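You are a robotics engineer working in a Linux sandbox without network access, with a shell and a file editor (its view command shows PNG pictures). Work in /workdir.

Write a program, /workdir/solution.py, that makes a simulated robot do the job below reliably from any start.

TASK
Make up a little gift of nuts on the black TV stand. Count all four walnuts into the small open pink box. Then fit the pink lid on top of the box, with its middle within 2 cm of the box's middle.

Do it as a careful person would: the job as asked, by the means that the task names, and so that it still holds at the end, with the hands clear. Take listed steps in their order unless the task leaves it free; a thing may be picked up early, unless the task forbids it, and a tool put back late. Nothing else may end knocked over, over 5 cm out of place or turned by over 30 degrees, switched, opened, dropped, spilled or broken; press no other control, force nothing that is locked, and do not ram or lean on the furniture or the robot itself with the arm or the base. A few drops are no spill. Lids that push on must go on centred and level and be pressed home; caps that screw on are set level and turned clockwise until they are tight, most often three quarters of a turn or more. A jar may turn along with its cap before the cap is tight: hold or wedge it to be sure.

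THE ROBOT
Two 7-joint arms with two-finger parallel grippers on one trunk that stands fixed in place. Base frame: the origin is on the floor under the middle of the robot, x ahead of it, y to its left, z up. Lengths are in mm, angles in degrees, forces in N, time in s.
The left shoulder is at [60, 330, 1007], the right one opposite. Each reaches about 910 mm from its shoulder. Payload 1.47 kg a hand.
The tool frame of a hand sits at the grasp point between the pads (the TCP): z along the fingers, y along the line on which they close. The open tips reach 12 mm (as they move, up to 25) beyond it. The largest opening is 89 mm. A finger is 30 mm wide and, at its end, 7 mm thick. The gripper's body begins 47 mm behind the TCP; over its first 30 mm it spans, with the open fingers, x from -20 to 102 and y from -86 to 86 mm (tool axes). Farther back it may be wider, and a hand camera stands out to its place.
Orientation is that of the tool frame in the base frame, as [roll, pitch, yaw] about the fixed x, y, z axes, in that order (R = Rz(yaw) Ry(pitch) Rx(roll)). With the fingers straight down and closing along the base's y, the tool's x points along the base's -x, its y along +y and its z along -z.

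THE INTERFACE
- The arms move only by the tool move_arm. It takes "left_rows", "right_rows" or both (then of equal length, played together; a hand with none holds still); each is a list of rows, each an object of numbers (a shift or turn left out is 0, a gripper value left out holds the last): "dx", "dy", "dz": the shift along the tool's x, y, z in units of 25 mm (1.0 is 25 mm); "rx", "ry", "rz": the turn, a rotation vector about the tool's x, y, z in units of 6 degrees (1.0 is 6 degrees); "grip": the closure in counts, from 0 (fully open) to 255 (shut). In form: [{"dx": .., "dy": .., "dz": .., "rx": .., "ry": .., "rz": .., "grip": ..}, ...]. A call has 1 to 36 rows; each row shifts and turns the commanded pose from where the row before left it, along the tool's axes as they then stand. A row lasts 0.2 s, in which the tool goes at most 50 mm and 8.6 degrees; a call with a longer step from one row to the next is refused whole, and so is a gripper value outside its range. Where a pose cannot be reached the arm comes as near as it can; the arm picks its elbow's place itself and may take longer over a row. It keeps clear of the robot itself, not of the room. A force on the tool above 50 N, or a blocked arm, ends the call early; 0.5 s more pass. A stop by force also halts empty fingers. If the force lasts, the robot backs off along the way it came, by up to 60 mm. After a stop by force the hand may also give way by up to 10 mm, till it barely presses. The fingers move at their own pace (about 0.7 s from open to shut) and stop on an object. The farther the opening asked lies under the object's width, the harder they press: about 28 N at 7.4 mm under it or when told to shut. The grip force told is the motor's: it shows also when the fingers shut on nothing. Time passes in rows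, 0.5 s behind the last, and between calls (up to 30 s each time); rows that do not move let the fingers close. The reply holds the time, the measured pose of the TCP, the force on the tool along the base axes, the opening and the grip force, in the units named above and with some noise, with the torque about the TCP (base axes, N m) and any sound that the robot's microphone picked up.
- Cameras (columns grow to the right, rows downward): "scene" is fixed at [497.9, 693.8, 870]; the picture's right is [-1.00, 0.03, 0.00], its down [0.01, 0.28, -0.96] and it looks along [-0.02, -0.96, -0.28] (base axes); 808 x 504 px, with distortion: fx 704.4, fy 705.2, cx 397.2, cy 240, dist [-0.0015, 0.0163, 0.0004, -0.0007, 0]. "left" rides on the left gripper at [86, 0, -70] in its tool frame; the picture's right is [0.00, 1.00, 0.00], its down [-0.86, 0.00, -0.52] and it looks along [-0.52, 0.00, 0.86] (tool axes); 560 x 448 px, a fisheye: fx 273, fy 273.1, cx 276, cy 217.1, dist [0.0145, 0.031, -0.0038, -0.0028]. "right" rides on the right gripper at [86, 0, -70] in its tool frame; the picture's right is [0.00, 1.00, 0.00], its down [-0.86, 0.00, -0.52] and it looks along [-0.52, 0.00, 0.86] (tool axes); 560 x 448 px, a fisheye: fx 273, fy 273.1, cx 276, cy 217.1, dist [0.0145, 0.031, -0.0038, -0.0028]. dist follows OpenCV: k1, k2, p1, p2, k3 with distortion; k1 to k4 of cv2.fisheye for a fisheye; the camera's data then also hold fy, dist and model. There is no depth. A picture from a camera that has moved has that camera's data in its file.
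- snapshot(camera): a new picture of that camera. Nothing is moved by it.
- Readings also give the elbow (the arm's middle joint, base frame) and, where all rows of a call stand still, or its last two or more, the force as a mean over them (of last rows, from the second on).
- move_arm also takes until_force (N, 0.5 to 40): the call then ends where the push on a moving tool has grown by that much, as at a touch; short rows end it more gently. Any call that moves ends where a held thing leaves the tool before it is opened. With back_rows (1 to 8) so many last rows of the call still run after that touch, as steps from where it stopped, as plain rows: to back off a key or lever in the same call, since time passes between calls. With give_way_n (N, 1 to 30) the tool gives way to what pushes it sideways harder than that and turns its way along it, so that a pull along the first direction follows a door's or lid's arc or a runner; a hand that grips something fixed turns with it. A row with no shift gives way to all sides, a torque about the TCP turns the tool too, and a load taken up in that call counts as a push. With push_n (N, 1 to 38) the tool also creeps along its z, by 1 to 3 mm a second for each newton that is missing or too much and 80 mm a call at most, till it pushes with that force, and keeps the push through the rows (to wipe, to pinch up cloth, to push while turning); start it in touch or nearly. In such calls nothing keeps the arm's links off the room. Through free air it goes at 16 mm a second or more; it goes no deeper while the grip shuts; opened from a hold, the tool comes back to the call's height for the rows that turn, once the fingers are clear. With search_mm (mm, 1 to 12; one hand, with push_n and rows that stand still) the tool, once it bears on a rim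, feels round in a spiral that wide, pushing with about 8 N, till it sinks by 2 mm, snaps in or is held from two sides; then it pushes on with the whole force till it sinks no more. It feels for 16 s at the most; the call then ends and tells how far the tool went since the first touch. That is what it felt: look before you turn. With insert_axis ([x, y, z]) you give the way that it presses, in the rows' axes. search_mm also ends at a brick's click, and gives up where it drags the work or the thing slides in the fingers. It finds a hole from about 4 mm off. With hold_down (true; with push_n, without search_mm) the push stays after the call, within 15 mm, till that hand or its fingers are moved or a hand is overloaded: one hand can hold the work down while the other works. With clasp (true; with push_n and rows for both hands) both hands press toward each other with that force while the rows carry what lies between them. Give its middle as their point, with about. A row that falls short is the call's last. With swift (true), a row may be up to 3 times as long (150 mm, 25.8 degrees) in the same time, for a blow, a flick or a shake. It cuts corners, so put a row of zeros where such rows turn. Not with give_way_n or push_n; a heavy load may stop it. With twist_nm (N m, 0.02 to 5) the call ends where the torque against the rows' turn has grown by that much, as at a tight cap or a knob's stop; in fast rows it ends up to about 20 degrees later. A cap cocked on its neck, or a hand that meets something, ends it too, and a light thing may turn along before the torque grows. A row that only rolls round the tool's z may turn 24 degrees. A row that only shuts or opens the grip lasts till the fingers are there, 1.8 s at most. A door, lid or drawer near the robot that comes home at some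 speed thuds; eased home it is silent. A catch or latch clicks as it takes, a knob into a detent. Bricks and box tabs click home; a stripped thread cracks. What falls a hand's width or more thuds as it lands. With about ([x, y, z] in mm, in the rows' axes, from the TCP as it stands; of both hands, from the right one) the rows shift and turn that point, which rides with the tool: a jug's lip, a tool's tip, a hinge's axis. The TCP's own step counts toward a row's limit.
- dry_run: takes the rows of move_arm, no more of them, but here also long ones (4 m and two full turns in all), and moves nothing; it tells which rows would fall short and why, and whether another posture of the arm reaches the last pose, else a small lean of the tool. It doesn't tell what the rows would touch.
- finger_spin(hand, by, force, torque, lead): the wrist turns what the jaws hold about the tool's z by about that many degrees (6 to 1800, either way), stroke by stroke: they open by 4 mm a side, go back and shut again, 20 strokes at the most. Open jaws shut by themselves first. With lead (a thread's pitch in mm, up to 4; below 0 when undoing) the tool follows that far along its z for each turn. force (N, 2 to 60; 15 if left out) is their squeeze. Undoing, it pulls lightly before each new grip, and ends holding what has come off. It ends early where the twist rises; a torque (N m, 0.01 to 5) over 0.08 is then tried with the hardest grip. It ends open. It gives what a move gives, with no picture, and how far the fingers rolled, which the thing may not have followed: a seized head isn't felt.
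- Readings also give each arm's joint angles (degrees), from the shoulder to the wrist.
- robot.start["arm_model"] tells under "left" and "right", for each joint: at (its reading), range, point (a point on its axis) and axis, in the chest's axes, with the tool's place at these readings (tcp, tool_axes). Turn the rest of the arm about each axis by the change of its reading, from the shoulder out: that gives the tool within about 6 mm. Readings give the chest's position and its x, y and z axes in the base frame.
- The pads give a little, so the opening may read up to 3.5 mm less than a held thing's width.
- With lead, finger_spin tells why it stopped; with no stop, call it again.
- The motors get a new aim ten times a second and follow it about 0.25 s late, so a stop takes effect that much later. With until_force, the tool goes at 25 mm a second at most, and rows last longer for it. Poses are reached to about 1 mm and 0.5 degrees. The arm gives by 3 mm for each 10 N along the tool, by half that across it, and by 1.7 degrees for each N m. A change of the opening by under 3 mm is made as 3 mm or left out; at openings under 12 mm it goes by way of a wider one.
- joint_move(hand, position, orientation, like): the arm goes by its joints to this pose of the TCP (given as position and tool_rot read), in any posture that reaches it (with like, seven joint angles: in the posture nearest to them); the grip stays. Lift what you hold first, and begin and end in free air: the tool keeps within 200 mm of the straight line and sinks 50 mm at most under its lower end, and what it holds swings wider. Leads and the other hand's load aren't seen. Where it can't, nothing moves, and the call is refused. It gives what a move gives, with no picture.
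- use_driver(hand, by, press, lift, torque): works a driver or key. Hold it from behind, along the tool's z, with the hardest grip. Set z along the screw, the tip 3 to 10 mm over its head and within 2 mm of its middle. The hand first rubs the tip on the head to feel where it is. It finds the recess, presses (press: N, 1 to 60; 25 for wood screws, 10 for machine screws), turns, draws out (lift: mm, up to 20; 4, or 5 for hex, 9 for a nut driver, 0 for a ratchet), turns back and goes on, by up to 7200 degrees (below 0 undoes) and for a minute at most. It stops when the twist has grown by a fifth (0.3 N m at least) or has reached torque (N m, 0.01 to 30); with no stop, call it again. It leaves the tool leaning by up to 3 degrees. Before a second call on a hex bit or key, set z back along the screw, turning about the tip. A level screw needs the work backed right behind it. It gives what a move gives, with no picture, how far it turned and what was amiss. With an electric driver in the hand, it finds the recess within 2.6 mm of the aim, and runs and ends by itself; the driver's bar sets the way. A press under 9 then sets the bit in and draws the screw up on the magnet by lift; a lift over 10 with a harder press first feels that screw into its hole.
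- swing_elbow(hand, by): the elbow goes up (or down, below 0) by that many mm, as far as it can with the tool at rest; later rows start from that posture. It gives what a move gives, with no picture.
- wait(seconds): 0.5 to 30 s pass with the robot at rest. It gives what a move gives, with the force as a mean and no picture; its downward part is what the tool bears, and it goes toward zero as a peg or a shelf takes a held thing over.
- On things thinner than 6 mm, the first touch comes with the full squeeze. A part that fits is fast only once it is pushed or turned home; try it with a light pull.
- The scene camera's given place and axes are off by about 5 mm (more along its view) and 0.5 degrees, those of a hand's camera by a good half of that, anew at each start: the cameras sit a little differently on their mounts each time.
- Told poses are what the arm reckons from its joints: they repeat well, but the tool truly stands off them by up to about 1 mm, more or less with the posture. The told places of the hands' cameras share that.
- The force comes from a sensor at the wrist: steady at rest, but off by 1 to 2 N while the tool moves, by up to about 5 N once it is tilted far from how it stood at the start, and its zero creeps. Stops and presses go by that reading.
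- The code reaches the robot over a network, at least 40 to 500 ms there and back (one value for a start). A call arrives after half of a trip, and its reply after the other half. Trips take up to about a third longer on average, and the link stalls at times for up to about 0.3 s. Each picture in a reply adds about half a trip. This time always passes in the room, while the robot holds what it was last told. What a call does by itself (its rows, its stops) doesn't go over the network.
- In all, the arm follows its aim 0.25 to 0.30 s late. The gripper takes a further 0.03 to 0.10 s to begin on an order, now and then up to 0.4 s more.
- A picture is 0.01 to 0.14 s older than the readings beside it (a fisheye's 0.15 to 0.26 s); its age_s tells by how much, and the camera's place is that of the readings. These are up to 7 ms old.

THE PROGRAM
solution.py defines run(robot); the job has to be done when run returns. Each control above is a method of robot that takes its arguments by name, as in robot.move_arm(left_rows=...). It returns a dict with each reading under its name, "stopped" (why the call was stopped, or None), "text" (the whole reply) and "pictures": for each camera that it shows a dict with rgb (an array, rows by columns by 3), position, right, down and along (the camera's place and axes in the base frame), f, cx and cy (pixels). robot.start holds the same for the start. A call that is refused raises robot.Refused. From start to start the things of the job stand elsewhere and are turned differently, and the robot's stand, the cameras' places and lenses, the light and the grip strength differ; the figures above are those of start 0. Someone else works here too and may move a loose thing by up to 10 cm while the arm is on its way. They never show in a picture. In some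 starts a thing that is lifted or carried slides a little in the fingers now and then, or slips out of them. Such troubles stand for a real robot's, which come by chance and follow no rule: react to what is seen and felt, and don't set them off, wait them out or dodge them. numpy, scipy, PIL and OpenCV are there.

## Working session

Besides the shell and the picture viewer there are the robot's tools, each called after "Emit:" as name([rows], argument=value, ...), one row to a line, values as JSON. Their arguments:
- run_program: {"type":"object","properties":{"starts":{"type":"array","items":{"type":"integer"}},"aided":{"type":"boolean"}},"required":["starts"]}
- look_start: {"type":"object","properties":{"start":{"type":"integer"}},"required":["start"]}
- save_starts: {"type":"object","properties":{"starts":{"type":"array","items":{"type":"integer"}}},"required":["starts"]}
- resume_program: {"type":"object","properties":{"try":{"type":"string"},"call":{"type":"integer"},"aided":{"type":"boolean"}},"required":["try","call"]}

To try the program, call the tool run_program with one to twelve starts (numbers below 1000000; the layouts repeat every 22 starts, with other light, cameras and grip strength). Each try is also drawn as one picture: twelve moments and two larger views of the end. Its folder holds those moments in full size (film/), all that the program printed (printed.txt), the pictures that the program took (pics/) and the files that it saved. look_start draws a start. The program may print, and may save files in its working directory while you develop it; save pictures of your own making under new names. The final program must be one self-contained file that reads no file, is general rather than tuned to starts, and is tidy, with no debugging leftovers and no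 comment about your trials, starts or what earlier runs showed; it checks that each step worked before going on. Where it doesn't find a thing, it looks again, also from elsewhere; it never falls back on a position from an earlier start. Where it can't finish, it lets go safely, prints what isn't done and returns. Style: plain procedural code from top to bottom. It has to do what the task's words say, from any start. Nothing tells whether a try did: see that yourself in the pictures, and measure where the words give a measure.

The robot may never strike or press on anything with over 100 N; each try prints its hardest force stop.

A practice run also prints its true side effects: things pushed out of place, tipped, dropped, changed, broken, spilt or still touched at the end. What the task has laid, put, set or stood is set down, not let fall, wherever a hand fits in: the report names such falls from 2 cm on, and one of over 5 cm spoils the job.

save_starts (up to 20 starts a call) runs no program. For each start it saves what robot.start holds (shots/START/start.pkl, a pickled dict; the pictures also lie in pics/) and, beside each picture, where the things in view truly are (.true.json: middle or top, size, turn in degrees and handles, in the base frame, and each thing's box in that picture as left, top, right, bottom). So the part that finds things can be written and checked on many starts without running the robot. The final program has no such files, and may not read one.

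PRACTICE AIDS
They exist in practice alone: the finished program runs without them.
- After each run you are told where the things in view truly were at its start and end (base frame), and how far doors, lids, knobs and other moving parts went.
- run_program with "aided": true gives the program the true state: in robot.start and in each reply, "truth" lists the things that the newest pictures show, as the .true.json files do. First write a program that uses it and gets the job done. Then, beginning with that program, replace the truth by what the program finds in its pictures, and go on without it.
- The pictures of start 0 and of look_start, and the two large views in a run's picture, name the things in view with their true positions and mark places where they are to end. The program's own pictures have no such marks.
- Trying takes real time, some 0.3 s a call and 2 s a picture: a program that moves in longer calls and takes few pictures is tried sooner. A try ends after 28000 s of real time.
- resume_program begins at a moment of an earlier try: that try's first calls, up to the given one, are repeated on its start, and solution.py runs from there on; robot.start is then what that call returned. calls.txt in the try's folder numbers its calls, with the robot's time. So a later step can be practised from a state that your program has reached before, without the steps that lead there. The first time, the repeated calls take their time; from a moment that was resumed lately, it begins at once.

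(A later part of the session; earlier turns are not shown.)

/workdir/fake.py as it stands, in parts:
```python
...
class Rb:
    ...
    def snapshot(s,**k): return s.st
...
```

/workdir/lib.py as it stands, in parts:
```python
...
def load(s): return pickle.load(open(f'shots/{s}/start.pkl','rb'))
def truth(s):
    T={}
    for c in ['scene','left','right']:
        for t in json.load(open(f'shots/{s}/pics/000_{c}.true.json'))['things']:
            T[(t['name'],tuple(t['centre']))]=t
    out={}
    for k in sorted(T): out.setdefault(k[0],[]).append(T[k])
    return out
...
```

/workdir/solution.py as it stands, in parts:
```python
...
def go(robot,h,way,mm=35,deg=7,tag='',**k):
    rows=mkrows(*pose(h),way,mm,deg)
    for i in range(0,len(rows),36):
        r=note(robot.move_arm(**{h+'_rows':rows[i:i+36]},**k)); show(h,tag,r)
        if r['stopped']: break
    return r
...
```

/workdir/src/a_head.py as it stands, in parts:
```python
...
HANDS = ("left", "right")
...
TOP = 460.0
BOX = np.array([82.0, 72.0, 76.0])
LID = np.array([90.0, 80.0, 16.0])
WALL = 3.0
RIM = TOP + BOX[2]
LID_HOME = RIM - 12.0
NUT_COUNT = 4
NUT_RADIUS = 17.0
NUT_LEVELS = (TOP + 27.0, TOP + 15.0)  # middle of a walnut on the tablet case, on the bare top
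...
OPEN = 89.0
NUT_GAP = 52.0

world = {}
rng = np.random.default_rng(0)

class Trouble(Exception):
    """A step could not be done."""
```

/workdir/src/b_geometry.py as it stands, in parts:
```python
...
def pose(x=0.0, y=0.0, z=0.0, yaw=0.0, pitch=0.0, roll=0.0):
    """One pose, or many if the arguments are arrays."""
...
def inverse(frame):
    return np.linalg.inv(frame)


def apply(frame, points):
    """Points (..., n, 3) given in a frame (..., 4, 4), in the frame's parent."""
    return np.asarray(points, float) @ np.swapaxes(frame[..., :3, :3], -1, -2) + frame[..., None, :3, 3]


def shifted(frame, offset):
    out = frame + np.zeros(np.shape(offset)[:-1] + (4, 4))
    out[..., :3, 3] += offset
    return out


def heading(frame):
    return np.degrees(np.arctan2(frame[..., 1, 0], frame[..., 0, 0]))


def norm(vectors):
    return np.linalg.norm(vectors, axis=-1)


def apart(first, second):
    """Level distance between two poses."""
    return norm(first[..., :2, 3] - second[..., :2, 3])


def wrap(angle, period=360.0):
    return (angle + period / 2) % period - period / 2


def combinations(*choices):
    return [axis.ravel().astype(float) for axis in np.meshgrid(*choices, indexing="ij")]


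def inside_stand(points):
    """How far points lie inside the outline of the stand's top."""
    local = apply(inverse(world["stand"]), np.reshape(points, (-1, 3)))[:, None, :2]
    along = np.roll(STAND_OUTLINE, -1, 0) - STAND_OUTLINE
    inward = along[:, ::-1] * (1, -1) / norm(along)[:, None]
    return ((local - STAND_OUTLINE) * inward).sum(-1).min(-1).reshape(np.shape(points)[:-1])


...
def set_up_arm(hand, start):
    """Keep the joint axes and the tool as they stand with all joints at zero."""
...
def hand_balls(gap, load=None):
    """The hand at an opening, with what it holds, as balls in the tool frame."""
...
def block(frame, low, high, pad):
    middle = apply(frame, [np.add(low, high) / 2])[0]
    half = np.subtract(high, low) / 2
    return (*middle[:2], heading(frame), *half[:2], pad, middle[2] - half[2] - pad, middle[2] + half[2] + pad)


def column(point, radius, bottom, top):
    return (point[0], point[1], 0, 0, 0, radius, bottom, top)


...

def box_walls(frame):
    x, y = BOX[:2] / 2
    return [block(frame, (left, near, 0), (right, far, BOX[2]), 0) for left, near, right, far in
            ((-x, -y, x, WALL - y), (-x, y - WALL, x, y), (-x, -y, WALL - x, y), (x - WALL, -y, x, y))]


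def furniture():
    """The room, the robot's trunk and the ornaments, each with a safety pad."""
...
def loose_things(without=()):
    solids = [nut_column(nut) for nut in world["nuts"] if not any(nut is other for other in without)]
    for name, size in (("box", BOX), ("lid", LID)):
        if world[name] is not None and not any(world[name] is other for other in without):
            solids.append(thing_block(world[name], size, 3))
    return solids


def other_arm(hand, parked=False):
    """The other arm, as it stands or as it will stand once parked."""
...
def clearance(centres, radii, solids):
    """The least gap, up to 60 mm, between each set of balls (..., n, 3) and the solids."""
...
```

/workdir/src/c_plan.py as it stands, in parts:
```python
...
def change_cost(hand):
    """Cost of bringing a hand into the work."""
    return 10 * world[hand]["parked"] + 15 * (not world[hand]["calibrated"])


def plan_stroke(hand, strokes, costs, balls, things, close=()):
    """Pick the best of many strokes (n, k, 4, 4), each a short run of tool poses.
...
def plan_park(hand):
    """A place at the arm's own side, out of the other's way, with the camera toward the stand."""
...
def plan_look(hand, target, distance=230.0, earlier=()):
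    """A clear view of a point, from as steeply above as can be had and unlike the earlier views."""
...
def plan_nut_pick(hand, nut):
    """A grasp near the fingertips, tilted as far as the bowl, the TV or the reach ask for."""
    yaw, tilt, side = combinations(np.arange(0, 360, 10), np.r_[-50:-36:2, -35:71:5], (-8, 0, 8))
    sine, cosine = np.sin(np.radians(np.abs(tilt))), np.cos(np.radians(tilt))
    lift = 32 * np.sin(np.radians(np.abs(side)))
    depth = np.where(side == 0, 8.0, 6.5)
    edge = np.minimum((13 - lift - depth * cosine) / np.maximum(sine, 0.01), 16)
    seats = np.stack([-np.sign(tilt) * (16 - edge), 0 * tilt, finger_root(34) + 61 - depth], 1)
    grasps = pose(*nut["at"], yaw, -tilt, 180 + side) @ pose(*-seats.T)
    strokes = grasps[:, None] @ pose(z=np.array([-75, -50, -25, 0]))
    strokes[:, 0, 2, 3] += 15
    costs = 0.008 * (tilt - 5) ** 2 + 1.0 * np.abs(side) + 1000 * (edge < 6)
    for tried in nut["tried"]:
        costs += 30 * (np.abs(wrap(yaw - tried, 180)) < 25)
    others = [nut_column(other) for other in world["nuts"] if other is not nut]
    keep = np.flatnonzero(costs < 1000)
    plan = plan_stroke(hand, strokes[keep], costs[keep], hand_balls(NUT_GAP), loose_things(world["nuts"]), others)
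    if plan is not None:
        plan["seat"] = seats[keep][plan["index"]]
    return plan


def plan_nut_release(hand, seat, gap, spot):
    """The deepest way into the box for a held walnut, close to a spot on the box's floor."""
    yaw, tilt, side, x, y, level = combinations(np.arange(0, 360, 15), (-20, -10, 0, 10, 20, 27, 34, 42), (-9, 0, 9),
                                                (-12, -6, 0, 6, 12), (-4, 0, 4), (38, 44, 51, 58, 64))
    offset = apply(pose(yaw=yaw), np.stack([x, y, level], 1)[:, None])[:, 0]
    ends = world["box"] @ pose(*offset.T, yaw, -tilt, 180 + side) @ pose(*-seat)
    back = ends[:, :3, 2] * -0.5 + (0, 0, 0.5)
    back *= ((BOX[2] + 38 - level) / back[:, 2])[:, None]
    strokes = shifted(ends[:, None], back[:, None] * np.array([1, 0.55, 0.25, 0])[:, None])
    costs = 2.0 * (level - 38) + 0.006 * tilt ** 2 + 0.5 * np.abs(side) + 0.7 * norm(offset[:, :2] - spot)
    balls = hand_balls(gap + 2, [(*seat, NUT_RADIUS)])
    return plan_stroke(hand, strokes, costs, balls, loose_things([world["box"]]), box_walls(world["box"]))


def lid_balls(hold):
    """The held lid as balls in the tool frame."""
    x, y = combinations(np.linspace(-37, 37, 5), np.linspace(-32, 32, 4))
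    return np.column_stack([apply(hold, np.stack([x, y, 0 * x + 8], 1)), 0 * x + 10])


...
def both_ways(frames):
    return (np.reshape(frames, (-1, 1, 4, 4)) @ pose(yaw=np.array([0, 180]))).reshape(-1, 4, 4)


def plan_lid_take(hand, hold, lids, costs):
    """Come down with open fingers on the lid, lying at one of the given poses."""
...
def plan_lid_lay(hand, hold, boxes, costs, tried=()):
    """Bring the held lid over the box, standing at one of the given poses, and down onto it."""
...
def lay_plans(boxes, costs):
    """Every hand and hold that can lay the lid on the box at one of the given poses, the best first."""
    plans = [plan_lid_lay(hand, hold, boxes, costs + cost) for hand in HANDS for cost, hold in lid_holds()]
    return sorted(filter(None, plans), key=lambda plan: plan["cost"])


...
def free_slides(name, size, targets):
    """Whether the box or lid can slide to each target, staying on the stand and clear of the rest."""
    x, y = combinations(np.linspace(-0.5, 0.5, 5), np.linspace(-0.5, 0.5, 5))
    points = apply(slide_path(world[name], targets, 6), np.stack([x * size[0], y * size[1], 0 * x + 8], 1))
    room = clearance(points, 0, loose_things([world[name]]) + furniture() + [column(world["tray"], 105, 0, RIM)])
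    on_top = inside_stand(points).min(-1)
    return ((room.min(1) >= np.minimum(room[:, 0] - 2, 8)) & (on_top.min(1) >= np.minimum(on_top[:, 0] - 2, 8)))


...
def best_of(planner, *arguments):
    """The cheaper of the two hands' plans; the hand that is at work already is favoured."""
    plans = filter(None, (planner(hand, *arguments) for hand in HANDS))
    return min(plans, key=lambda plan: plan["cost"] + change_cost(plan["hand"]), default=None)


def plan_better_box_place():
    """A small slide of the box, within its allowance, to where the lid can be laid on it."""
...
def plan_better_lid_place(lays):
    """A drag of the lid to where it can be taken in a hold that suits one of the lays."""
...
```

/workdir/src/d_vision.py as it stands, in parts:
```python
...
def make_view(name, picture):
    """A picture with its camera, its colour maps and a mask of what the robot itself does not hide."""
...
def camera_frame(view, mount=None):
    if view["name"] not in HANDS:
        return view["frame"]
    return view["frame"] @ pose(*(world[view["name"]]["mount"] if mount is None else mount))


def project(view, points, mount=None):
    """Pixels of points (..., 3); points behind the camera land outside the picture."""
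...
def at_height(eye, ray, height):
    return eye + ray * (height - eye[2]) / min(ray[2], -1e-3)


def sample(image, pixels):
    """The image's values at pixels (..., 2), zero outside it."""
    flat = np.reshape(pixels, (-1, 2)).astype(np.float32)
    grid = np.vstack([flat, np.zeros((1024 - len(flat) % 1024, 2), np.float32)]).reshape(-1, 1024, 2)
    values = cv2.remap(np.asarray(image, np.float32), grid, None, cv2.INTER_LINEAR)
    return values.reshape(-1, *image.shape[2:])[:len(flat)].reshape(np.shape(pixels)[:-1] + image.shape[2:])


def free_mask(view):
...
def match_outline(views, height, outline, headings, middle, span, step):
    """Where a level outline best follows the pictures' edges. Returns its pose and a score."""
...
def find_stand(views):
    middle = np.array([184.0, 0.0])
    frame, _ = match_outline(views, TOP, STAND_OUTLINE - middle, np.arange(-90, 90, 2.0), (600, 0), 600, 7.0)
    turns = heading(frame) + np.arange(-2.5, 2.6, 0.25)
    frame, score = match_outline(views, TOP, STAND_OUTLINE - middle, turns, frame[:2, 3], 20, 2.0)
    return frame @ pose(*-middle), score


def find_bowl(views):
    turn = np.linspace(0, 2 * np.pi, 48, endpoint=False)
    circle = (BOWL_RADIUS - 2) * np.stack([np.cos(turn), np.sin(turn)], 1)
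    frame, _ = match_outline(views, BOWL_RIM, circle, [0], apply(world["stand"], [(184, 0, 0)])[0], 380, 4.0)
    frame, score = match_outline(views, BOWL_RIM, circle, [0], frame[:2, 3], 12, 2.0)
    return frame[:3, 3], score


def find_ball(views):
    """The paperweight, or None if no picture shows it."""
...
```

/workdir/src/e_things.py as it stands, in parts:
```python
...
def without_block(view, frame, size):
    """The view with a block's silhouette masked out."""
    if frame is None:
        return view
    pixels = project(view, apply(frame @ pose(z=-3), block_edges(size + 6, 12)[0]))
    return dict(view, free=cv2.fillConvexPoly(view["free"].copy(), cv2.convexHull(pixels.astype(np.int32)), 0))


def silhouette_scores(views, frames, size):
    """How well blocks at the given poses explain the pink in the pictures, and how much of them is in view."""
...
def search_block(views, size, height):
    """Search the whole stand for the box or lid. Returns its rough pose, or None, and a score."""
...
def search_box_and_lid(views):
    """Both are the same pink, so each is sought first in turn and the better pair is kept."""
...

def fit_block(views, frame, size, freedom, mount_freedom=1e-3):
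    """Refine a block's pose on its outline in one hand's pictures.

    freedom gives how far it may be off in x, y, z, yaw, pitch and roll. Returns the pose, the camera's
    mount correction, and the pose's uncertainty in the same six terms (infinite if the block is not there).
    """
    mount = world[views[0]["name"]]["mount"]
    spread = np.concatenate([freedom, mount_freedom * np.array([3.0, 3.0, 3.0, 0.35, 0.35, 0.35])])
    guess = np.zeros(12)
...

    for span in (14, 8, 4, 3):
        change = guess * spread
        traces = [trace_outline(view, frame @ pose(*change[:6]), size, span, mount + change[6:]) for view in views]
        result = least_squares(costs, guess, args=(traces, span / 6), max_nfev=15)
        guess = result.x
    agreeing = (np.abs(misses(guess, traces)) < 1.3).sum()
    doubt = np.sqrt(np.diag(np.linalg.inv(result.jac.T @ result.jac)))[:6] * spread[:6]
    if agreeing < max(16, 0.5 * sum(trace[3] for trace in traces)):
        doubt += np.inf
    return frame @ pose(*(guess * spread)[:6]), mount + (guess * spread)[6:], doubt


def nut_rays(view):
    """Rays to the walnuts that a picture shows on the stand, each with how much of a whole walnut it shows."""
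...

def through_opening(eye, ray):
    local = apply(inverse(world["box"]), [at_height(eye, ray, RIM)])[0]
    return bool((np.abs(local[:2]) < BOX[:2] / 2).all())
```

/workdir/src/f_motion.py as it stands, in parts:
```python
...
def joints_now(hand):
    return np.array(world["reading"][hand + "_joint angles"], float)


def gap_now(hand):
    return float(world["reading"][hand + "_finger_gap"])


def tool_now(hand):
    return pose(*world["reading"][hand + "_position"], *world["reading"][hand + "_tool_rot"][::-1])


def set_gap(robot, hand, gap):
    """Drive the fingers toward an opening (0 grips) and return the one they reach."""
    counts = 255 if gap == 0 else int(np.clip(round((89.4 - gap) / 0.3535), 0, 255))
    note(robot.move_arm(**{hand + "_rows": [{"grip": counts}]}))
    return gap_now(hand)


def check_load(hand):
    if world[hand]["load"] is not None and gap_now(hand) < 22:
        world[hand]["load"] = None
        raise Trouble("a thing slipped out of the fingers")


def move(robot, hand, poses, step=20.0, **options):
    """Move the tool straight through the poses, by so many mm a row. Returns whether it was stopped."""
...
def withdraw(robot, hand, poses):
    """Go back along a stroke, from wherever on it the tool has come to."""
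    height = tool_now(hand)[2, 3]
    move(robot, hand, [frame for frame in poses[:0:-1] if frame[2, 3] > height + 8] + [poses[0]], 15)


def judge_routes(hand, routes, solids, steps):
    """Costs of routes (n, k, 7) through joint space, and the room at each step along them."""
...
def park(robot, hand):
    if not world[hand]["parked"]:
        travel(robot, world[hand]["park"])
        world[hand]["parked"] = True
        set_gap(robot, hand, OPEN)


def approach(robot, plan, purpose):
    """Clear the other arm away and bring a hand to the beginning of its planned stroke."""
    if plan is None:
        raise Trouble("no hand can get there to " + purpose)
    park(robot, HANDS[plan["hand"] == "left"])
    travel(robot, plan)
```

```bash
cd /workdir && cat > src/g_watch.py <<'E'
# ---------------------------------------------------------------- keeping track

def look(robot, hand):
    """A picture from a hand's camera, once the arm has come to rest."""
    note(robot.wait(seconds=0.5))
    check_load(hand)
    return make_view(hand, note(robot.snapshot(camera=hand))["pictures"][hand])


def look_at(robot, hand, target, earlier=(), distance=230.0):
    approach(robot, plan_look(hand, target, distance, earlier), "have a look")
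    return look(robot, hand)


def in_sight(view, point, things):
    """Whether the picture would show something at that point."""
    eye = camera_frame(view)[:3, 3]
    line = np.linspace(point, eye, 24)[2:]
    around = project(view, point + 10 * np.vstack([np.eye(3), -np.eye(3)]))
    return sample(view["free"], around).min() > 0.5 and clearance(line, 0, furniture() + things) > 8


def track(view, name, hidden_by=None):
    """Measure the box or lid as it stands on the top, searching for it if it has been moved."""
    size, other, other_size = (BOX, "lid", LID) if name == "box" else (LID, "box", BOX)
    view = without_block(view, world[other] if hidden_by is None else hidden_by, other_size)
    calibrated = world[view["name"]]["calibrated"]
    for search in (False, True):
        frame = search_block([view], size, TOP)[0] if search else world[name]
        if frame is None:
            continue
        frame, _, doubt = fit_block([view], frame, size, FLAT, 1e-3 if calibrated else 1.0)
        score, seen = silhouette_scores([view], frame[None], size)
        if doubt[:2].max() < (1.2 if calibrated else 6) and score[0] > 0.55 * seen[0]:
            if name == "box" and (world["box"] is None or apart(frame, world["box"]) > 25):
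                world["box_home"] = frame
            world[name] = frame
            return True
    return False


def locate_nut(nut):
    """Put a walnut where its sight lines meet, at the likelier of its two levels."""
    eyes, rays, errors = (np.array(values) for values in zip(*nut["sights"]))
    across = (np.eye(3) - rays[:, :, None] * rays[:, None]) / errors[:, None, None]
    rows = np.vstack([across.reshape(-1, 3), (0, 0, 1)])
    options = []
    for level in NUT_LEVELS:
        aims = np.append(across @ eyes[:, :, None], level)
        point = np.linalg.lstsq(rows, aims, rcond=None)[0]
        off_tray = 0 if world["tray"] is None else clearance(point[None], 0, [tray_block(RIM)])
        unlikely = np.clip(off_tray if level == NUT_LEVELS[0] else 4 - off_tray, 0, 12)
        options.append((((rows @ point - aims) ** 2).sum() + unlikely, point))
    nut["at"] = min(options, key=lambda option: option[0])[1]


def track_nuts(view):
    """Bring the list of walnuts that lie on the stand up to date with a picture."""
    eye = camera_frame(view)[:3, 3]
    sights = [(ray, fill) for ray, fill in nut_rays(view) if not through_opening(eye, ray)]
    kept = []

    def add_sight(nut, ray, fill):
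        error = 0.005 * norm(at_height(eye, ray, NUT_LEVELS[0]) - eye) + 12 * max(1.05 - fill, 0)
        error += 0 if world[view["name"]]["calibrated"] else 5
        nut["sights"] = [(*sight[:2], np.hypot(sight[2], 0.8)) for sight in nut["sights"]] + [(eye, ray, error)]
        locate_nut(nut)
        kept.append(nut)

    for nut in world["nuts"]:
        misses = [norm(np.cross(nut["at"] - eye, ray)) for ray, _ in sights]
        if min(misses, default=np.inf) < 18:
            ray, fill = sights.pop(int(np.argmin(misses)))
            if min(misses) > 8 and fill > 1.05:
                nut["sights"] = [(*sight[:2], sight[2] + 3) for sight in nut["sights"]]
            add_sight(nut, ray, fill)
        elif not in_sight(view, nut["at"], loose_things([nut])):
            kept.append(nut)
    for ray, fill in sights:
        point = at_height(eye, ray, NUT_LEVELS[0])
        if fill > 0.55 and inside_stand(point) > 0 and all(norm(point - nut["at"]) > 26 for nut in kept):
            add_sight({"sights": [], "tried": []}, ray, fill)
    world["nuts"] = kept


def track_all(view):
    for name in ("box", "lid"):
        track(view, name)
    track_nuts(view)


def get_bearings(robot):
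    """A first picture of the room, from the start's photographs."""
    world.update(reading=dict(robot.start), box=None, lid=None, tray=None, ball=None, nuts=[], boxed=0, surveyed=False)
    for hand in HANDS:
        set_up_arm(hand, robot.start)
    views = [make_view(hand, robot.start["pictures"][hand]) for hand in HANDS]
    for further in ((), ("scene",)):
        views += [make_view(name, robot.start["pictures"][name]) for name in further]
        world["stand"], stand_score = find_stand(views)
        world["bowl"], bowl_score = find_bowl(views)
        if min(stand_score, bowl_score) > 0.3:
            break
    else:
        raise Trouble("the TV stand and its bowl are not to be seen")
    world["ball"] = find_ball(views)
    world["box"], world["lid"] = search_box_and_lid(views)
    world["box_home"] = world["box"]
    for view in views[:2]:
        track_nuts(view)
    find_tray(views)
    for hand in HANDS:
        world[hand]["park"] = plan_park(hand)
        if world[hand]["park"] is None:
            raise Trouble("there is no room to park the %s arm" % hand)


def find_tray(views):
    """Find the tablet case: where it was, or else under the walnuts."""
    if world["tray"] is None and not world["nuts"]:
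        return
    middle = np.mean([nut["at"] for nut in world["nuts"]], 0) if world["tray"] is None else world["tray"][:3, 3]
    outline = np.array([(1, 1), (1, -1), (-1, -1), (-1, 1)]) * TRAY[:2] / 2
    frame, score = match_outline(views, TOP + TRAY[2], outline, np.arange(0, 180, 3), middle, 70, 2.0)
    if score > 0.25 or world["tray"] is None:
        world["tray"] = shifted(frame, (0, 0, TOP))


def calibrate(robot, hand):
    """Find how the hand's camera really sits on its mount, from three unlike views of the box."""
    views = []
    for _ in range(6):
        before = world["box"]
        view = look_at(robot, hand, apply(before, [(0, 0, 50)])[0], views, 200)
        if not track(view, "box"):
            world["box"] = None
            raise Trouble("the box is not where it was")
        track(view, "lid")
        views = views * int(apart(before, world["box"]) < 14) + [view]
        if len(views) == 3:
            bare = [without_block(view, world["lid"], LID) for view in views]
            box, mount, doubt = fit_block(bare, world["box"], BOX, FLAT, 1.0)
            if doubt[:2].max() < 2:
                world[hand].update(mount=mount, calibrated=True)
                world["box"] = box
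                return
            views = views[2:]
    raise Trouble("the views of the box do not agree")


def survey(robot, hand):
    """Two close views of the walnuts, which also show just where the bowl and the tablet case stand."""
    views = []
    for _ in range(2):
        if world["nuts"]:
            views.append(look_at(robot, hand, np.mean([nut["at"] for nut in world["nuts"]], 0), views, 290))
            track_all(views[-1])
    if views:
        bowl, score = find_bowl(views)
        if score > 0.3:
            world["bowl"] = bowl
        world["ball"] = find_ball(views) if find_ball(views) is not None else world["ball"]
        find_tray(views)
        for nut in world["nuts"]:
            locate_nut(nut)
    world["surveyed"] = True


def search(robot, found):
    """Look over the whole top, part by part and from changing sides, until something has been found."""
    views = []
    for x, y in ((130, 60), (150, 260), (110, -130), (280, 60), (120, -290), (280, -150)) * 2:
        plan = best_of(plan_look, apply(world["stand"], [(x, y, TOP)])[0], 300.0, views[-6:])
        if plan is not None:
            approach(robot, plan, "have a look")
            views.append(look(robot, plan["hand"]))
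            track_all(views[-1])
            if found():
                return True
    return False


def nuts_in_box(view):
    """How many walnuts the picture shows inside the box."""
    eye = camera_frame(view)[:3, 3]
    return sum(through_opening(eye, ray) for ray, _ in nut_rays(view))
E
cat > src/h_skills.py <<'E'
# ---------------------------------------------------------------- the walnuts

def follow(plan, before, after):
    """The plan's poses, carried along with a thing that proves to stand a little elsewhere; None if it is far off."""
    turn = wrap(heading(after) - heading(before), 180)
    if apart(before, after) > 7 or abs(turn) > 4:
        return None
    return shifted(before @ pose(yaw=turn), after[:3, 3] - before[:3, 3]) @ inverse(before) @ plan["poses"]


def pick_nut(robot, nut, plan):
    hand, planned = plan["hand"], pose(*nut["at"])
    approach(robot, plan, "pick up a walnut")
    set_gap(robot, hand, NUT_GAP)
    track_all(look(robot, hand))
    poses = follow(plan, planned, pose(*nut["at"]))
    if poses is None or not any(nut is other for other in world["nuts"]):
        raise Trouble("a walnut is not where it was")
    try:
        move(robot, hand, poses[1:], 8, until_force=5)
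        view = look(robot, hand)
        way = apply(tool_now(hand), [plan["seat"]])[0] - camera_frame(view)[:3, 3]
        if min((norm(np.cross(way, ray)) for ray, _ in nut_rays(view)), default=np.inf) > 9:
            raise Trouble("the walnut is not between the fingers")
        if not 24 < set_gap(robot, hand, 0) < 42:
            raise Trouble("the fingers missed the walnut")
        world["nuts"] = [other for other in world["nuts"] if other is not nut]
        world[hand].update(load=np.array([(*plan["seat"], NUT_RADIUS)]), source=dict(plan, poses=poses))
    except Trouble:
        nut["tried"].append(heading(poses[-1]))
        set_gap(robot, hand, NUT_GAP)
        raise
    finally:
        withdraw(robot, hand, poses)


def put_down(robot, plan):
    """Lower what the hand holds along a stroke until it rests, and let go of it."""
    hand, poses = plan["hand"], plan["poses"]
    approach(robot, plan, "put a thing down")
    try:
        move(robot, hand, poses[1:-1], 8, until_force=5) or move(robot, hand, [shifted(poses[-1], (0, 0, -3))], 2,
                                                                   until_force=3)
        world[hand]["load"] = None
        set_gap(robot, hand, gap_now(hand) + 14)
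    finally:
        withdraw(robot, hand, poses)


def box_nut(robot, hand, seat):
    """Lower the held walnut as far into the box as the fingers go, and let go of it there."""
    for _ in range(5):
        planned = world["box"]
        plan = plan_nut_release(hand, seat, gap_now(hand), np.array(BOX_SPOTS[world["boxed"]]))
        approach(robot, plan, "put a walnut into the box")
        if not track(look(robot, hand), "box"):
            if not track(look_at(robot, hand, planned[:3, 3], distance=300), "box"):
                world["box"] = None
                raise Trouble("the box is not where it was")
            continue
        poses = follow(plan, planned, world["box"])
        if poses is None:
            continue
        try:
            if move(robot, hand, poses[1:], 3, until_force=3):
                move(robot, hand, [shifted(tool_now(hand), (0, 0, 1.5))])
            seen = track(look(robot, hand), "box")
            place = apply(inverse(world["box"]) @ tool_now(hand), [seat])[0]
            if seen and place[2] < BOX[2] - 8 and (np.abs(place[:2]) < BOX[:2] / 2 - 10).all():
                world[hand]["load"] = None
                set_gap(robot, hand, gap_now(hand) + 6)
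                world["boxed"] += 1
                return
        finally:
            withdraw(robot, hand, poses)
    raise Trouble("the walnut does not go into the box")


def choose_nut():
    """The next walnut, the plan to pick it, and whether that hand also reaches into the box with it."""
    nuts = sorted(world["nuts"], key=lambda nut: 150 * len(nut["tried"]) - norm(nut["at"][:2] - world["bowl"][:2]))
    spare = None
    for nut in nuts:
        options = []
        for pick in filter(None, (plan_nut_pick(hand, nut) for hand in HANDS)):
            release = plan_nut_release(pick["hand"], pick["seat"], 34, np.array(BOX_SPOTS[world["boxed"]]))
            if release is not None:
                options.append((pick["cost"] + release["cost"] + change_cost(pick["hand"]), pick))
            spare = spare or (nut, pick, False)
        if options:
            return nut, min(options, key=lambda option: option[0])[1], True
    if spare is None:
        world["surveyed"] = False
        raise Trouble("no hand can get at a walnut")
    return spare


def shift_next_nut(robot):
    nut, pick, direct = choose_nut()
    hand = pick["hand"]
    if not world[hand]["calibrated"]:
        return calibrate(robot, hand)
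    if not world["surveyed"]:
        return survey(robot, hand)
    if not direct and all(plan_nut_release(other, pick["seat"], 34, np.zeros(2)) is None for other in HANDS):
        return slide_box(robot)
    relay = None if direct else plan_nut_relay(pick, nut)
    if not direct and relay is None:
        return slide_box(robot)
    pick_nut(robot, nut, pick)
    if direct:
        box_nut(robot, hand, pick["seat"])
    else:
        put_down(robot, relay)
    view = look(robot, hand)
    track_all(view)


# ---------------------------------------------------------------- making room

def line_up(robot, plan, name, purpose):
    """Go to the beginning of a stroke, see that the box or lid is still there, and fit the stroke to it."""
    planned = world[name]
    approach(robot, plan, purpose)
    view = look(robot, plan["hand"])
    if not track(view, name) and not track(look_at(robot, plan["hand"], planned[:3, 3], distance=300), name):
        world[name] = None
    poses = None if world[name] is None else follow(plan, planned, world[name])
    if poses is None or norm(tool_now(plan["hand"]) - view["tool"]).max() > 3:
        raise Trouble("the %s is not where it was" % name)
    return poses


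def slide_box(robot):
    plan = plan_better_box_place()
    if plan is None:
        raise Trouble("the box stands where no hand can work on it")
    hand = plan["hand"]
    if not world[hand]["calibrated"]:
        return calibrate(robot, hand)
    poses = line_up(robot, plan, "box", "turn the box")
    set_gap(robot, hand, 26)
    try:
        if move(robot, hand, poses[1:2], 4, until_force=4) or not 0.5 < set_gap(robot, hand, 0) < 8:
            raise Trouble("the fingers missed the box's wall")
        move(robot, hand, poses[2:4], 2.5, until_force=12)
        world["box"] = plan["target"]
    finally:
        set_gap(robot, hand, 22)
        move(robot, hand, [shifted(tool_now(hand), (0, 0, 45))], 12)
    track_all(look(robot, hand))


def drag_lid(robot, lays):
    plan = plan_better_lid_place(lays)
    if plan is None:
        raise Trouble("the lid lies where no hand can take it")
    hand = plan["hand"]
    if not world[hand]["calibrated"]:
        return calibrate(robot, hand)
    poses = line_up(robot, plan, "lid", "draw the lid nearer")
    set_gap(robot, hand, 36)
    try:
        move(robot, hand, [shifted(poses[1], (0, 0, 8))], 8, until_force=4)
        touched = move(robot, hand, [shifted(poses[1], (0, 0, -8))], 1, until_force=3)
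        rise = tool_now(hand)[2, 3] - poses[1, 2, 3]
        if not touched or abs(rise) > 6:
            raise Trouble("the fingertips missed the lid")
        move(robot, hand, shifted(poses[1:5], (0, 0, rise - 2.5)), 5)
        world["lid"] = plan["target"]
    finally:
        move(robot, hand, [shifted(tool_now(hand), (0, 0, 42))], 12)
    track_all(look(robot, hand))


# ---------------------------------------------------------------- the lid

def take_lid(robot, plan, hold):
    """Pick the lid up. Returns its pose in the tool frame."""
    hand = plan["hand"]
    poses = line_up(robot, plan, "lid", "take the lid")
    set_gap(robot, hand, OPEN)
    try:
        if move(robot, hand, poses[1:], 6, until_force=5) or abs(set_gap(robot, hand, 0) - LID[1]) > 4.5:
            set_gap(robot, hand, OPEN)
            raise Trouble("the fingers missed the lid")
        world["lid"] = None
        world[hand].update(load=lid_balls(hold), source=dict(plan, poses=poses))
    finally:
        withdraw(robot, hand, poses)


def measure_hold(view, hold):
    """See how the lid sits between the fingers."""
    hand = view["name"]
    load, world[hand]["load"] = world[hand]["load"], None
    view = without_block(dict(view, free=free_mask(view)), world["box"], BOX)
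    lid, _, doubt = fit_block([view], view["tool"] @ hold, LID, (6, 1.5, 4, 1, 6, 1))
    if doubt[:3].max() > 3:
        world[hand]["load"] = load
        return None
    hold = inverse(view["tool"]) @ lid
    world[hand]["load"] = lid_balls(hold)
    return hold


def lay_lid(robot, hand, hold):
    """Hook the held lid over the box, level it, push it on a little and let go."""
    tried = []
    hold = first_of(measure_hold(look(robot, hand), hold), hold)
    for _ in range(6):
        planned = world["box"]
        plan = plan_lid_lay(hand, hold, planned[None], np.zeros(1), tried)
        approach(robot, plan, "lay the lid on the box")
        view = look(robot, hand)
        hold = first_of(measure_hold(view, hold), hold)
        if not track(dict(view, free=free_mask(view)), "box", view["tool"] @ hold):
            if not track(look_at(robot, hand, planned[:3, 3], distance=300), "box"):
                world["box"] = None
                raise Trouble("the box is not where it was")
            continue
        poses = follow({"poses": plan["lids"] @ inverse(hold)}, planned, world["box"])
        if poses is None:
            continue
        tried.append(plan["index"] % 4)
        if not move(robot, hand, poses[1:3], 5, until_force=4):
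            for goal, force in zip(poses[3:6], (3, 5, 5)):
                move(robot, hand, [goal], 1.2, until_force=force)
            touched = move(robot, hand, [shifted(poses[6], (0, 0, -6))], 1, until_force=12)
            lid = tool_now(hand) @ hold
            if touched and (lid[2, 3] < RIM - 2 or len(tried) > 2):
                world[hand]["load"] = None
                world["lid"] = lid
                world["box"] = pose(*lid[:2, 3], TOP, heading(lid))
                set_gap(robot, hand, OPEN)
                move(robot, hand, [shifted(tool_now(hand), (0, 0, 28))], 8)
                return
        move(robot, hand, [shifted(tool_now(hand), (0, 0, 22)), poses[1], poses[0]], 6)
    raise Trouble("the lid does not go onto the box")


def first_of(value, otherwise):
    return otherwise if value is None else value


def put_lid_on(robot):
    lays = lay_plans(world["box"][None], np.zeros(1))
    if not lays:
        return slide_box(robot)
    takes = [(plan_lid_take(lay["hand"], lay["hold"], both_ways(world["lid"]), np.zeros(2)), lay) for lay in lays]
    takes = [(take["cost"] + lay["cost"] + change_cost(lay["hand"]), take, lay) for take, lay in takes if take]
    if not takes:
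        return drag_lid(robot, lays)
    _, take, lay = min(takes, key=lambda option: option[0])
    if not world[lay["hand"]]["calibrated"]:
        return calibrate(robot, lay["hand"])
    take_lid(robot, take, lay["hold"])
    lay_lid(robot, lay["hand"], lay["hold"])


def examine_lid(robot, hand):
    """Measure the lid on the box in all six terms. Returns whether it is there."""
    views = []
    for _ in range(2):
        views.append(look_at(robot, hand, world["lid"][:3, 3], views, 180))
    for guess in (world["lid"], search_block(views, LID, LID_HOME + 4)[0]):
        if guess is not None:
            lid, _, doubt = fit_block(views, guess, LID, (6, 6, 6, 5, 5, 5), share=0.35)
            if doubt[:3].max() < 2 and lid[2, 3] > LID_HOME - 6:
                world["lid"] = lid
                if lid[2, 3] < RIM - 2.5:
                    world["box"] = pose(*lid[:2, 3], TOP, heading(lid))
                return True
    return False


def press_lid(robot):
    """Press the lid home, on its highest side if it sits askew. Returns the height of its top there."""
    slope = -(inverse(world["box"]) @ world["lid"])[:2, 2]
    spot = slope / norm(slope) * 24 if norm(slope) > 0.03 else (0, 0)
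    plan = best_of(plan_press, *spot)
    approach(robot, plan, "press the lid home")
    hand, (above, home) = plan["hand"], plan["poses"]
    set_gap(robot, hand, 16)
    try:
        move(robot, hand, [shifted(home, (0, 0, 12))], 4, until_force=4)
        touched = move(robot, hand, [shifted(home, (0, 0, -18))], 1, until_force=36)
        rise = tool_now(hand)[2, 3] - home[2, 3]
    finally:
        move(robot, hand, [above], 8)
    return hand, touched and abs(rise) < 3


def close_box(robot):
    """Press the lid until touch and sight both tell that it is home."""
    hand = min(HANDS, key=change_cost)
    pressed = False
    for _ in range(5):
        if not world[hand]["calibrated"]:
            hand = HANDS[hand == "left"]
        if not examine_lid(robot, hand):
            world["lid"] = None
            raise Trouble("the lid is not on the box")
        lean = np.degrees(np.arccos(min(world["lid"][2, 2], 1)))
        if pressed and lean < 2 and world["lid"][2, 3] < LID_HOME + 3:
            world["closed"] = True
            return
        if world["lid"][2, 3] > RIM - 2.5 or lean > 5:
            return put_lid_on(robot)
        hand, pressed = press_lid(robot)
    raise Trouble("the lid does not go home")


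# ---------------------------------------------------------------- the job

def next_step(robot):
    """Do what the state of things calls for."""
    if world["box"] is None or world["lid"] is None:
        if not search(robot, lambda: world["box"] is not None and world["lid"] is not None):
            raise Trouble("the box or its lid is not to be found")
    elif world["boxed"] < NUT_COUNT and not world["nuts"]:
        world["surveyed"] = False
        if not search(robot, lambda: world["nuts"]):
            raise Trouble("a walnut is not to be found")
    elif world["boxed"] < NUT_COUNT:
        shift_next_nut(robot)
    elif world["lid"][2, 3] < LID_HOME - 10:
        put_lid_on(robot)
    else:
        close_box(robot)


def empty_hands(robot):
    """Put what a hand still holds back where it came from."""
    for hand in HANDS:
        if world[hand]["load"] is not None:
            put_down(robot, world[hand]["source"])
            track_all(look(robot, hand))


def run(robot):
    try:
        get_bearings(robot)
    except Trouble as trouble:
        print("Nothing is done: %s." % trouble)
        return
    world["closed"] = False
    setbacks = []
    for _ in range(60):
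        try:
            empty_hands(robot)
            if world["closed"] or len(setbacks) >= 14 or setbacks[-4:] == setbacks[-1:] * 4 != []:
                break
            next_step(robot)
            setbacks.append(None) if False else None
        except (Trouble, robot.Refused) as trouble:
            print("Setback: %s." % trouble)
            setbacks.append(str(trouble))
    for hand in HANDS:
        try:
            park(robot, hand)
        except (Trouble, robot.Refused) as trouble:
            print("The %s arm stays where it is: %s." % (hand, trouble))
    if world["closed"]:
        print("Done: the walnuts are in the box and the lid is pressed home.")
    else:
        print("Not done: %d of %d walnuts are in the box, and the lid is not fitted." % (world["boxed"], NUT_COUNT))
E
python - <<'E'
def sub(f,a,b,n=1):
    s=open(f).read(); assert s.count(a)>=1,(f,a); open(f,'w').write(s.replace(a,b) if n==0 else s.replace(a,b,n))
sub('src/h_skills.py','            setbacks.append(None) if False else None\n','')
sub('src/a_head.py','WALL = 3.0\n','TRAY = np.array([170.0, 110.0, 12.0])  # the tablet case that the walnuts lie on\nWALL = 3.0\n')
sub('src/a_head.py','NUT_GAP = 52.0\n','''NUT_GAP = 52.0
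BOX_SPOTS = ((0, 13), (0, -13), (6, 0), (-6, 0))  # where each walnut is let go, from the box's middle
FLAT = (8, 8, 1e-3, 6, 1e-3, 1e-3)  # how far a thing that stands on the top may be off its known pose
''')
sub('src/b_geometry.py','def box_walls(frame):','''def tray_block(top):
    return block(world["tray"], (*-TRAY[:2] / 2, 0), (*TRAY[:2] / 2, top - TOP), 0)


def box_walls(frame):''')
sub('src/c_plan.py','''room = clearance(points, 0, loose_things([world[name]]) + furniture() + [column(world["tray"], 105, 0, RIM)])''','''room = clearance(points, 0, loose_things([world[name]]) + furniture() + [tray_block(RIM)])''')
sub('src/c_plan.py','''    keep = np.flatnonzero(costs < 1000)
''','''    if nut["at"][2] < np.mean(NUT_LEVELS):
        others.append(tray_block(TOP + TRAY[2]))
    keep = np.flatnonzero(costs < 1000)
''')
sub('src/c_plan.py','''def plan_nut_release(''','''def plan_nut_relay(pick, nut):
    """Set a picked walnut down on a free part of the tablet case, away from the bowl, for the other hand."""
    x, y, yaw = combinations((-50, -25, 0, 25, 50), (-20, 0, 20), np.arange(-90, 91, 15))
    spots = apply(world["tray"], np.stack([x, y, 0 * x + NUT_LEVELS[0] - TOP], 1))
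    strokes = pose(*spots.T, yaw)[:, None] @ pose(*-nut["at"]) @ pick["poses"]
    gain = norm(spots[:, :2] - world["bowl"][:2]) - norm(nut["at"][:2] - world["bowl"][:2])
    keep = gain > 25
    balls = hand_balls(NUT_GAP, [(*pick["seat"], NUT_RADIUS)])
    return plan_stroke(pick["hand"], strokes[keep], (0.1 * np.abs(yaw) - 0.5 * gain)[keep], balls, loose_things([nut]))


def plan_nut_release(''')
sub('src/e_things.py','def fit_block(views, frame, size, freedom, mount_freedom=1e-3):','def fit_block(views, frame, size, freedom, mount_freedom=1e-3, share=0.5):')
sub('src/e_things.py','max(16, 0.5 * sum','max(16, share * sum')
sub('src/e_things.py','''def through_opening(eye, ray):
''','''def through_opening(eye, ray):
    if world["box"] is None:
        return False
''')
E
cat > dev.py <<'E'


# ======== development logging (not part of the final program)
import time as _time, pickle as _pickle, traceback as _tb
_log = open('log.txt', 'w')
np.set_printoptions(suppress=True, precision=1, linewidth=200)
_depth = [0]
def _p(*a):
    _log.write('%6.1f ' % world.get('reading', {}).get('time_s', 0) + '  ' * _depth[0] + ' '.join(map(str, a)) + '\n'); _log.flush()
def _f(fr):
    if fr is None: return 'None'
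    e = Rotation.from_matrix(fr[:3, :3]).as_euler('xyz', degrees=True)
    return '(%.1f %.1f %.1f | y%.1f p%.1f r%.1f)' % (*fr[:3, 3], e[2], e[1], e[0])
def _truth(name):
    return [t for t in world['reading'].get('truth', []) if t['name'] == name]
def _ts(name):
    return ' TRUE ' + ' '.join('%s y%s t%s' % (t['centre'], t['yaw'], t['tilt']) for t in _truth(name)) if _truth(name) else ''
def _wrap(name, before=None, after=None):
    fn = globals()[name]
    def w(*a, **k):
        if before: _p('>', name, before(*a, **k))
        _depth[0] += 1; t0 = _time.process_time()
        try: r = fn(*a, **k)
        except Exception as e:
            _depth[0] -= 1
            if before: _p('!', name, repr(e))
            if not isinstance(e, Trouble) and before: _p(_tb.format_exc())
            raise
        _depth[0] -= 1
        if after:
            s = after(r, *a, **k)
            if s is not None: _p('=', name, s, '[%.1fs]' % (_time.process_time() - t0) if _time.process_time() - t0 > 1 else '')
        return r
    globals()[name] = w
def _pl(p): return 'None' if p is None else '%s cost %.0f end %s' % (p['hand'], p['cost'], _f(p['poses'][-1]))
def _nuts():
    o = []
    for n in world['nuts']:
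        T = [np.array(t['centre']) for t in _truth('walnut')]
        o.append(str(n['at']) + ('d%s' % min((n['at'] - t for t in T), key=norm) if T else ''))
    return ' '.join(o)
for _n in ('calibrate', 'survey', 'box_nut', 'lay_lid', 'examine_lid', 'park'):
    _wrap(_n, lambda r, h, *a: h if _n else '') if _n != 'park' else None
for _n in ('shift_next_nut', 'slide_box', 'drag_lid', 'put_lid_on', 'close_box', 'search', 'put_down', 'take_lid'):
    _wrap(_n, lambda *a: '')
_wrap('press_lid', lambda *a: '', lambda r, *a: r)
_wrap('pick_nut', lambda r, n, p: '%s seat %s %s' % (n['at'], p['seat'], _pl(p)))
_wrap('get_bearings', None, lambda *a: 'stand %s bowl %s ball %s box %s lid %s tray %s nuts %s' % (_f(world['stand']), world['bowl'], world['ball'], _f(world['box']), _f(world['lid']), _f(world['tray']), _nuts()))
_wrap('calibrate', None, lambda r, robot, h: 'mount %s box %s %s' % (np.round(world[h]['mount'], 2).tolist(), _f(world['box']), _ts('bead box')))
_wrap('survey', None, lambda *a: 'bowl %s %s tray %s %s nuts %s' % (world['bowl'], _ts('pedestal bowl'), _f(world['tray']), _ts('tablet case'), _nuts()))
_wrap('track', None, lambda r, v, n, *a: '%s %s %s%s' % (n, r, _f(world[n]), _ts('bead box' if n == 'box' else 'bead box lid')))
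_wrap('track_nuts', None, lambda r, v: _nuts() + ' inbox %d' % nuts_in_box(v))
_wrap('measure_hold', None, lambda r, v, h: '%s lid %s %s' % (_f(r), _f(None if r is None else v['tool'] @ r), _ts('bead box lid')))
_wrap('examine_lid', None, lambda r, *a: '%s %s %s box%s' % (r, _f(world['lid']), _ts('bead box lid'), _ts('bead box')))
_wrap('approach', lambda r, p, why: why + ' ' + _pl(p))
_wrap('plan_route', None, lambda r, h, g: '%s legs %d room %.0f' % (h, len(r), judge_routes(h, np.vstack([joints_now(h), r])[None], furniture() + loose_things() + other_arm(h), 20)[1].min()))
_wrap('set_gap', None, lambda r, robot, h, g: '%.0f -> %.1f' % (g, r))
_wrap('move', None, lambda r, robot, h, poses, *a, **k: '%s %s want %s at %s F %s gap %.1f %s' % (r, k.get('until_force', ''), poses[-1][:3, 3], _f(tool_now(h)), world['reading'][h + '_wrist_force'], gap_now(h), (world['reading'].get('stopped') or '')[:90]))
_views = []
def _keep(r, robot, h):
    _views.append(_pickle.dumps({k: v for k, v in world.items() if k != 'reading'} | {'reading': {k: v for k, v in world['reading'].items() if k != 'pictures'}}))
    _pickle.dump(_views, open('worlds.pkl', 'wb'))
    return '#%d %s' % (len(_views) - 1, _f(r['tool']))
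_wrap('look', None, _keep)
_note = note
def note(reply):
    for line in reply.get('text', '').split('\n'):
        if 'sound' in line.lower() or 'heard' in line.lower() or 'microphone' in line.lower(): _p('SOUND', line[:200])
    return _note(reply)
_print = print
def print(*a):
    _p('PRINT', *a); _print(*a)
E
cat > build.py <<'E'
import sys,glob
s='\n\n'.join(open(f).read().rstrip('\n')+'\n' for f in sorted(glob.glob('src/*.py')))
if 'final' not in sys.argv: s+=open('dev.py').read()
open('solution.py','w').write(s); compile(s,'solution.py','exec'); print(len(s.split('\n')),'lines')
E
python build.py && cat > t14.py <<'E'
import sys,time,lib,os
src=open('solution.py').read(); os.makedirs('/tmp/w',exist_ok=True)
class R: pass
for s in map(int,sys.argv[1:]):
    os.chdir('/workdir'); r=R(); r.start=lib.load(s); T=lib.truth(s); os.chdir('/tmp/w')
    g={}; exec(src,g); t=time.process_time(); g['get_bearings'](r); w=g['world']; t1=time.process_time()
    o='%d %.1fs nuts %d tray %s %s '%(s,t1-t,len(w['nuts']),g['_f'](w['tray']),[(t['centre'],t['yaw']) for t in T.get('tablet case',[])])
    for h in g['HANDS']:
        p=w[h]['park']; o+=' park %s %.0f'%(g['_f'](p['poses'][0]),p['cost'])
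    n,p,d=g['choose_nut'](); t2=time.process_time()
    l=g['plan_look'](p['hand'],w['box'][:3,3]); t3=time.process_time(); rt=g['plan_route'](p['hand'],l['joints']); t4=time.process_time()
    print(o,'choose %.1f look %.1f route %.1f legs %d'%(t2-t1,t3-t2,t4-t3,len(rt)),flush=True)
E
python t14.py 0 2 7 11
```

```text
1716 lines
0 1.7s nuts 4 tray (468.7 -226.0 460.0 | y75.0 p0.0 r0.0) [([470.0, -226.0, 466.0], -106.0)]  park (270.0 490.0 920.0 | y113.4 p0.0 r180.0) 37 park (270.0 -430.0 920.0 | y-150.2 p0.0 r-180.0) 47 choose 1.9 look 0.1 route 0.3 legs 4
2 1.7s nuts 4 tray (629.9 -106.5 460.0 | y120.0 p0.0 r0.0) [([633.0, -110.0, 466.0], -61.0)]  park (310.0 250.0 920.0 | y145.4 p0.0 r180.0) 78 park (270.0 -490.0 920.0 | y-135.6 p0.0 r-180.0) 37 choose 1.4 look 0.1 route 0.0 legs 1
7 1.7s nuts 4 tray (630.0 -111.5 460.0 | y120.0 p0.0 r0.0) [([633.0, -110.0, 466.0], -61.0)]  park (310.0 250.0 920.0 | y145.1 p0.0 r180.0) 78 park (270.0 -490.0 920.0 | y-135.8 p0.0 r180.0) 36 choose 1.8 look 0.1 route 0.3 legs 4
11 1.7s nuts 4 tray (558.3 -37.0 460.0 | y120.0 p0.0 r0.0) [([562.0, -39.0, 466.0], -61.0)]  park (310.0 310.0 920.0 | y141.3 p0.0 r180.0) 69 park (270.0 -490.0 920.0 | y-126.9 p0.0 r-180.0) 37 choose 1.8 look 0.1 route 0.0 legs 1
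```

Emit:
run_program(starts=[11], aided=true)

```text
start 11: the program ran to its end; ended at 232 s after 152 calls; force stops 0; side effects: none; picture: runs/009_start11/film.png
truly, at the start (base frame, mm): walnut middle [608.0, -85.0, 487.0], turned -135.0 degrees; bead box middle [523.0, 127.0, 498.0], turned -163.0 degrees; walnut middle [544.0, -78.0, 487.0], turned -135.0 degrees; walnut middle [580.0, -14.0, 487.0], turned -135.0 degrees; walnut middle [513.0, -27.0, 487.0], turned -37.0 degrees; bead box lid middle [460.0, 237.0, 468.0], turned -166.0 degrees; pedestal bowl middle [712.0, -164.0, 537.0], turned -69.0 degrees; glass paperweight middle [604.0, -222.0, 491.0], turned -69.0 degrees; old telephone handset middle [693.0, -310.0, 504.0], turned -57.0 degrees; tablet case middle [562.0, -39.0, 466.0], turned -61.0 degrees; slim telephone middle [693.0, -310.0, 475.0], turned -57.0 degrees
truly, at the end (base frame, mm): walnut middle [608.0, -85.0, 487.0], turned -135.0 degrees; bead box middle [524.0, 128.0, 498.0], turned -163.0 degrees; bead box lid middle [460.0, 237.0, 468.0], turned -166.0 degrees; small photo frame middle [144.0, 594.0, 1096.0], turned -45.0 degrees
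truly, parts that move: disc player play button slides from 0 (shut) to 2 (open) mm: -0 at the start, -0 to -0 on the way, -0 at the end
Setback: the walnut is not between the fingers.
Setback: the walnut is not between the fingers.
Setback: the walnut is not between the fingers.
Setback: the walnut is not between the fingers.
Not done: 3 of 4 walnuts are in the box, and the lid is not fitted.
```

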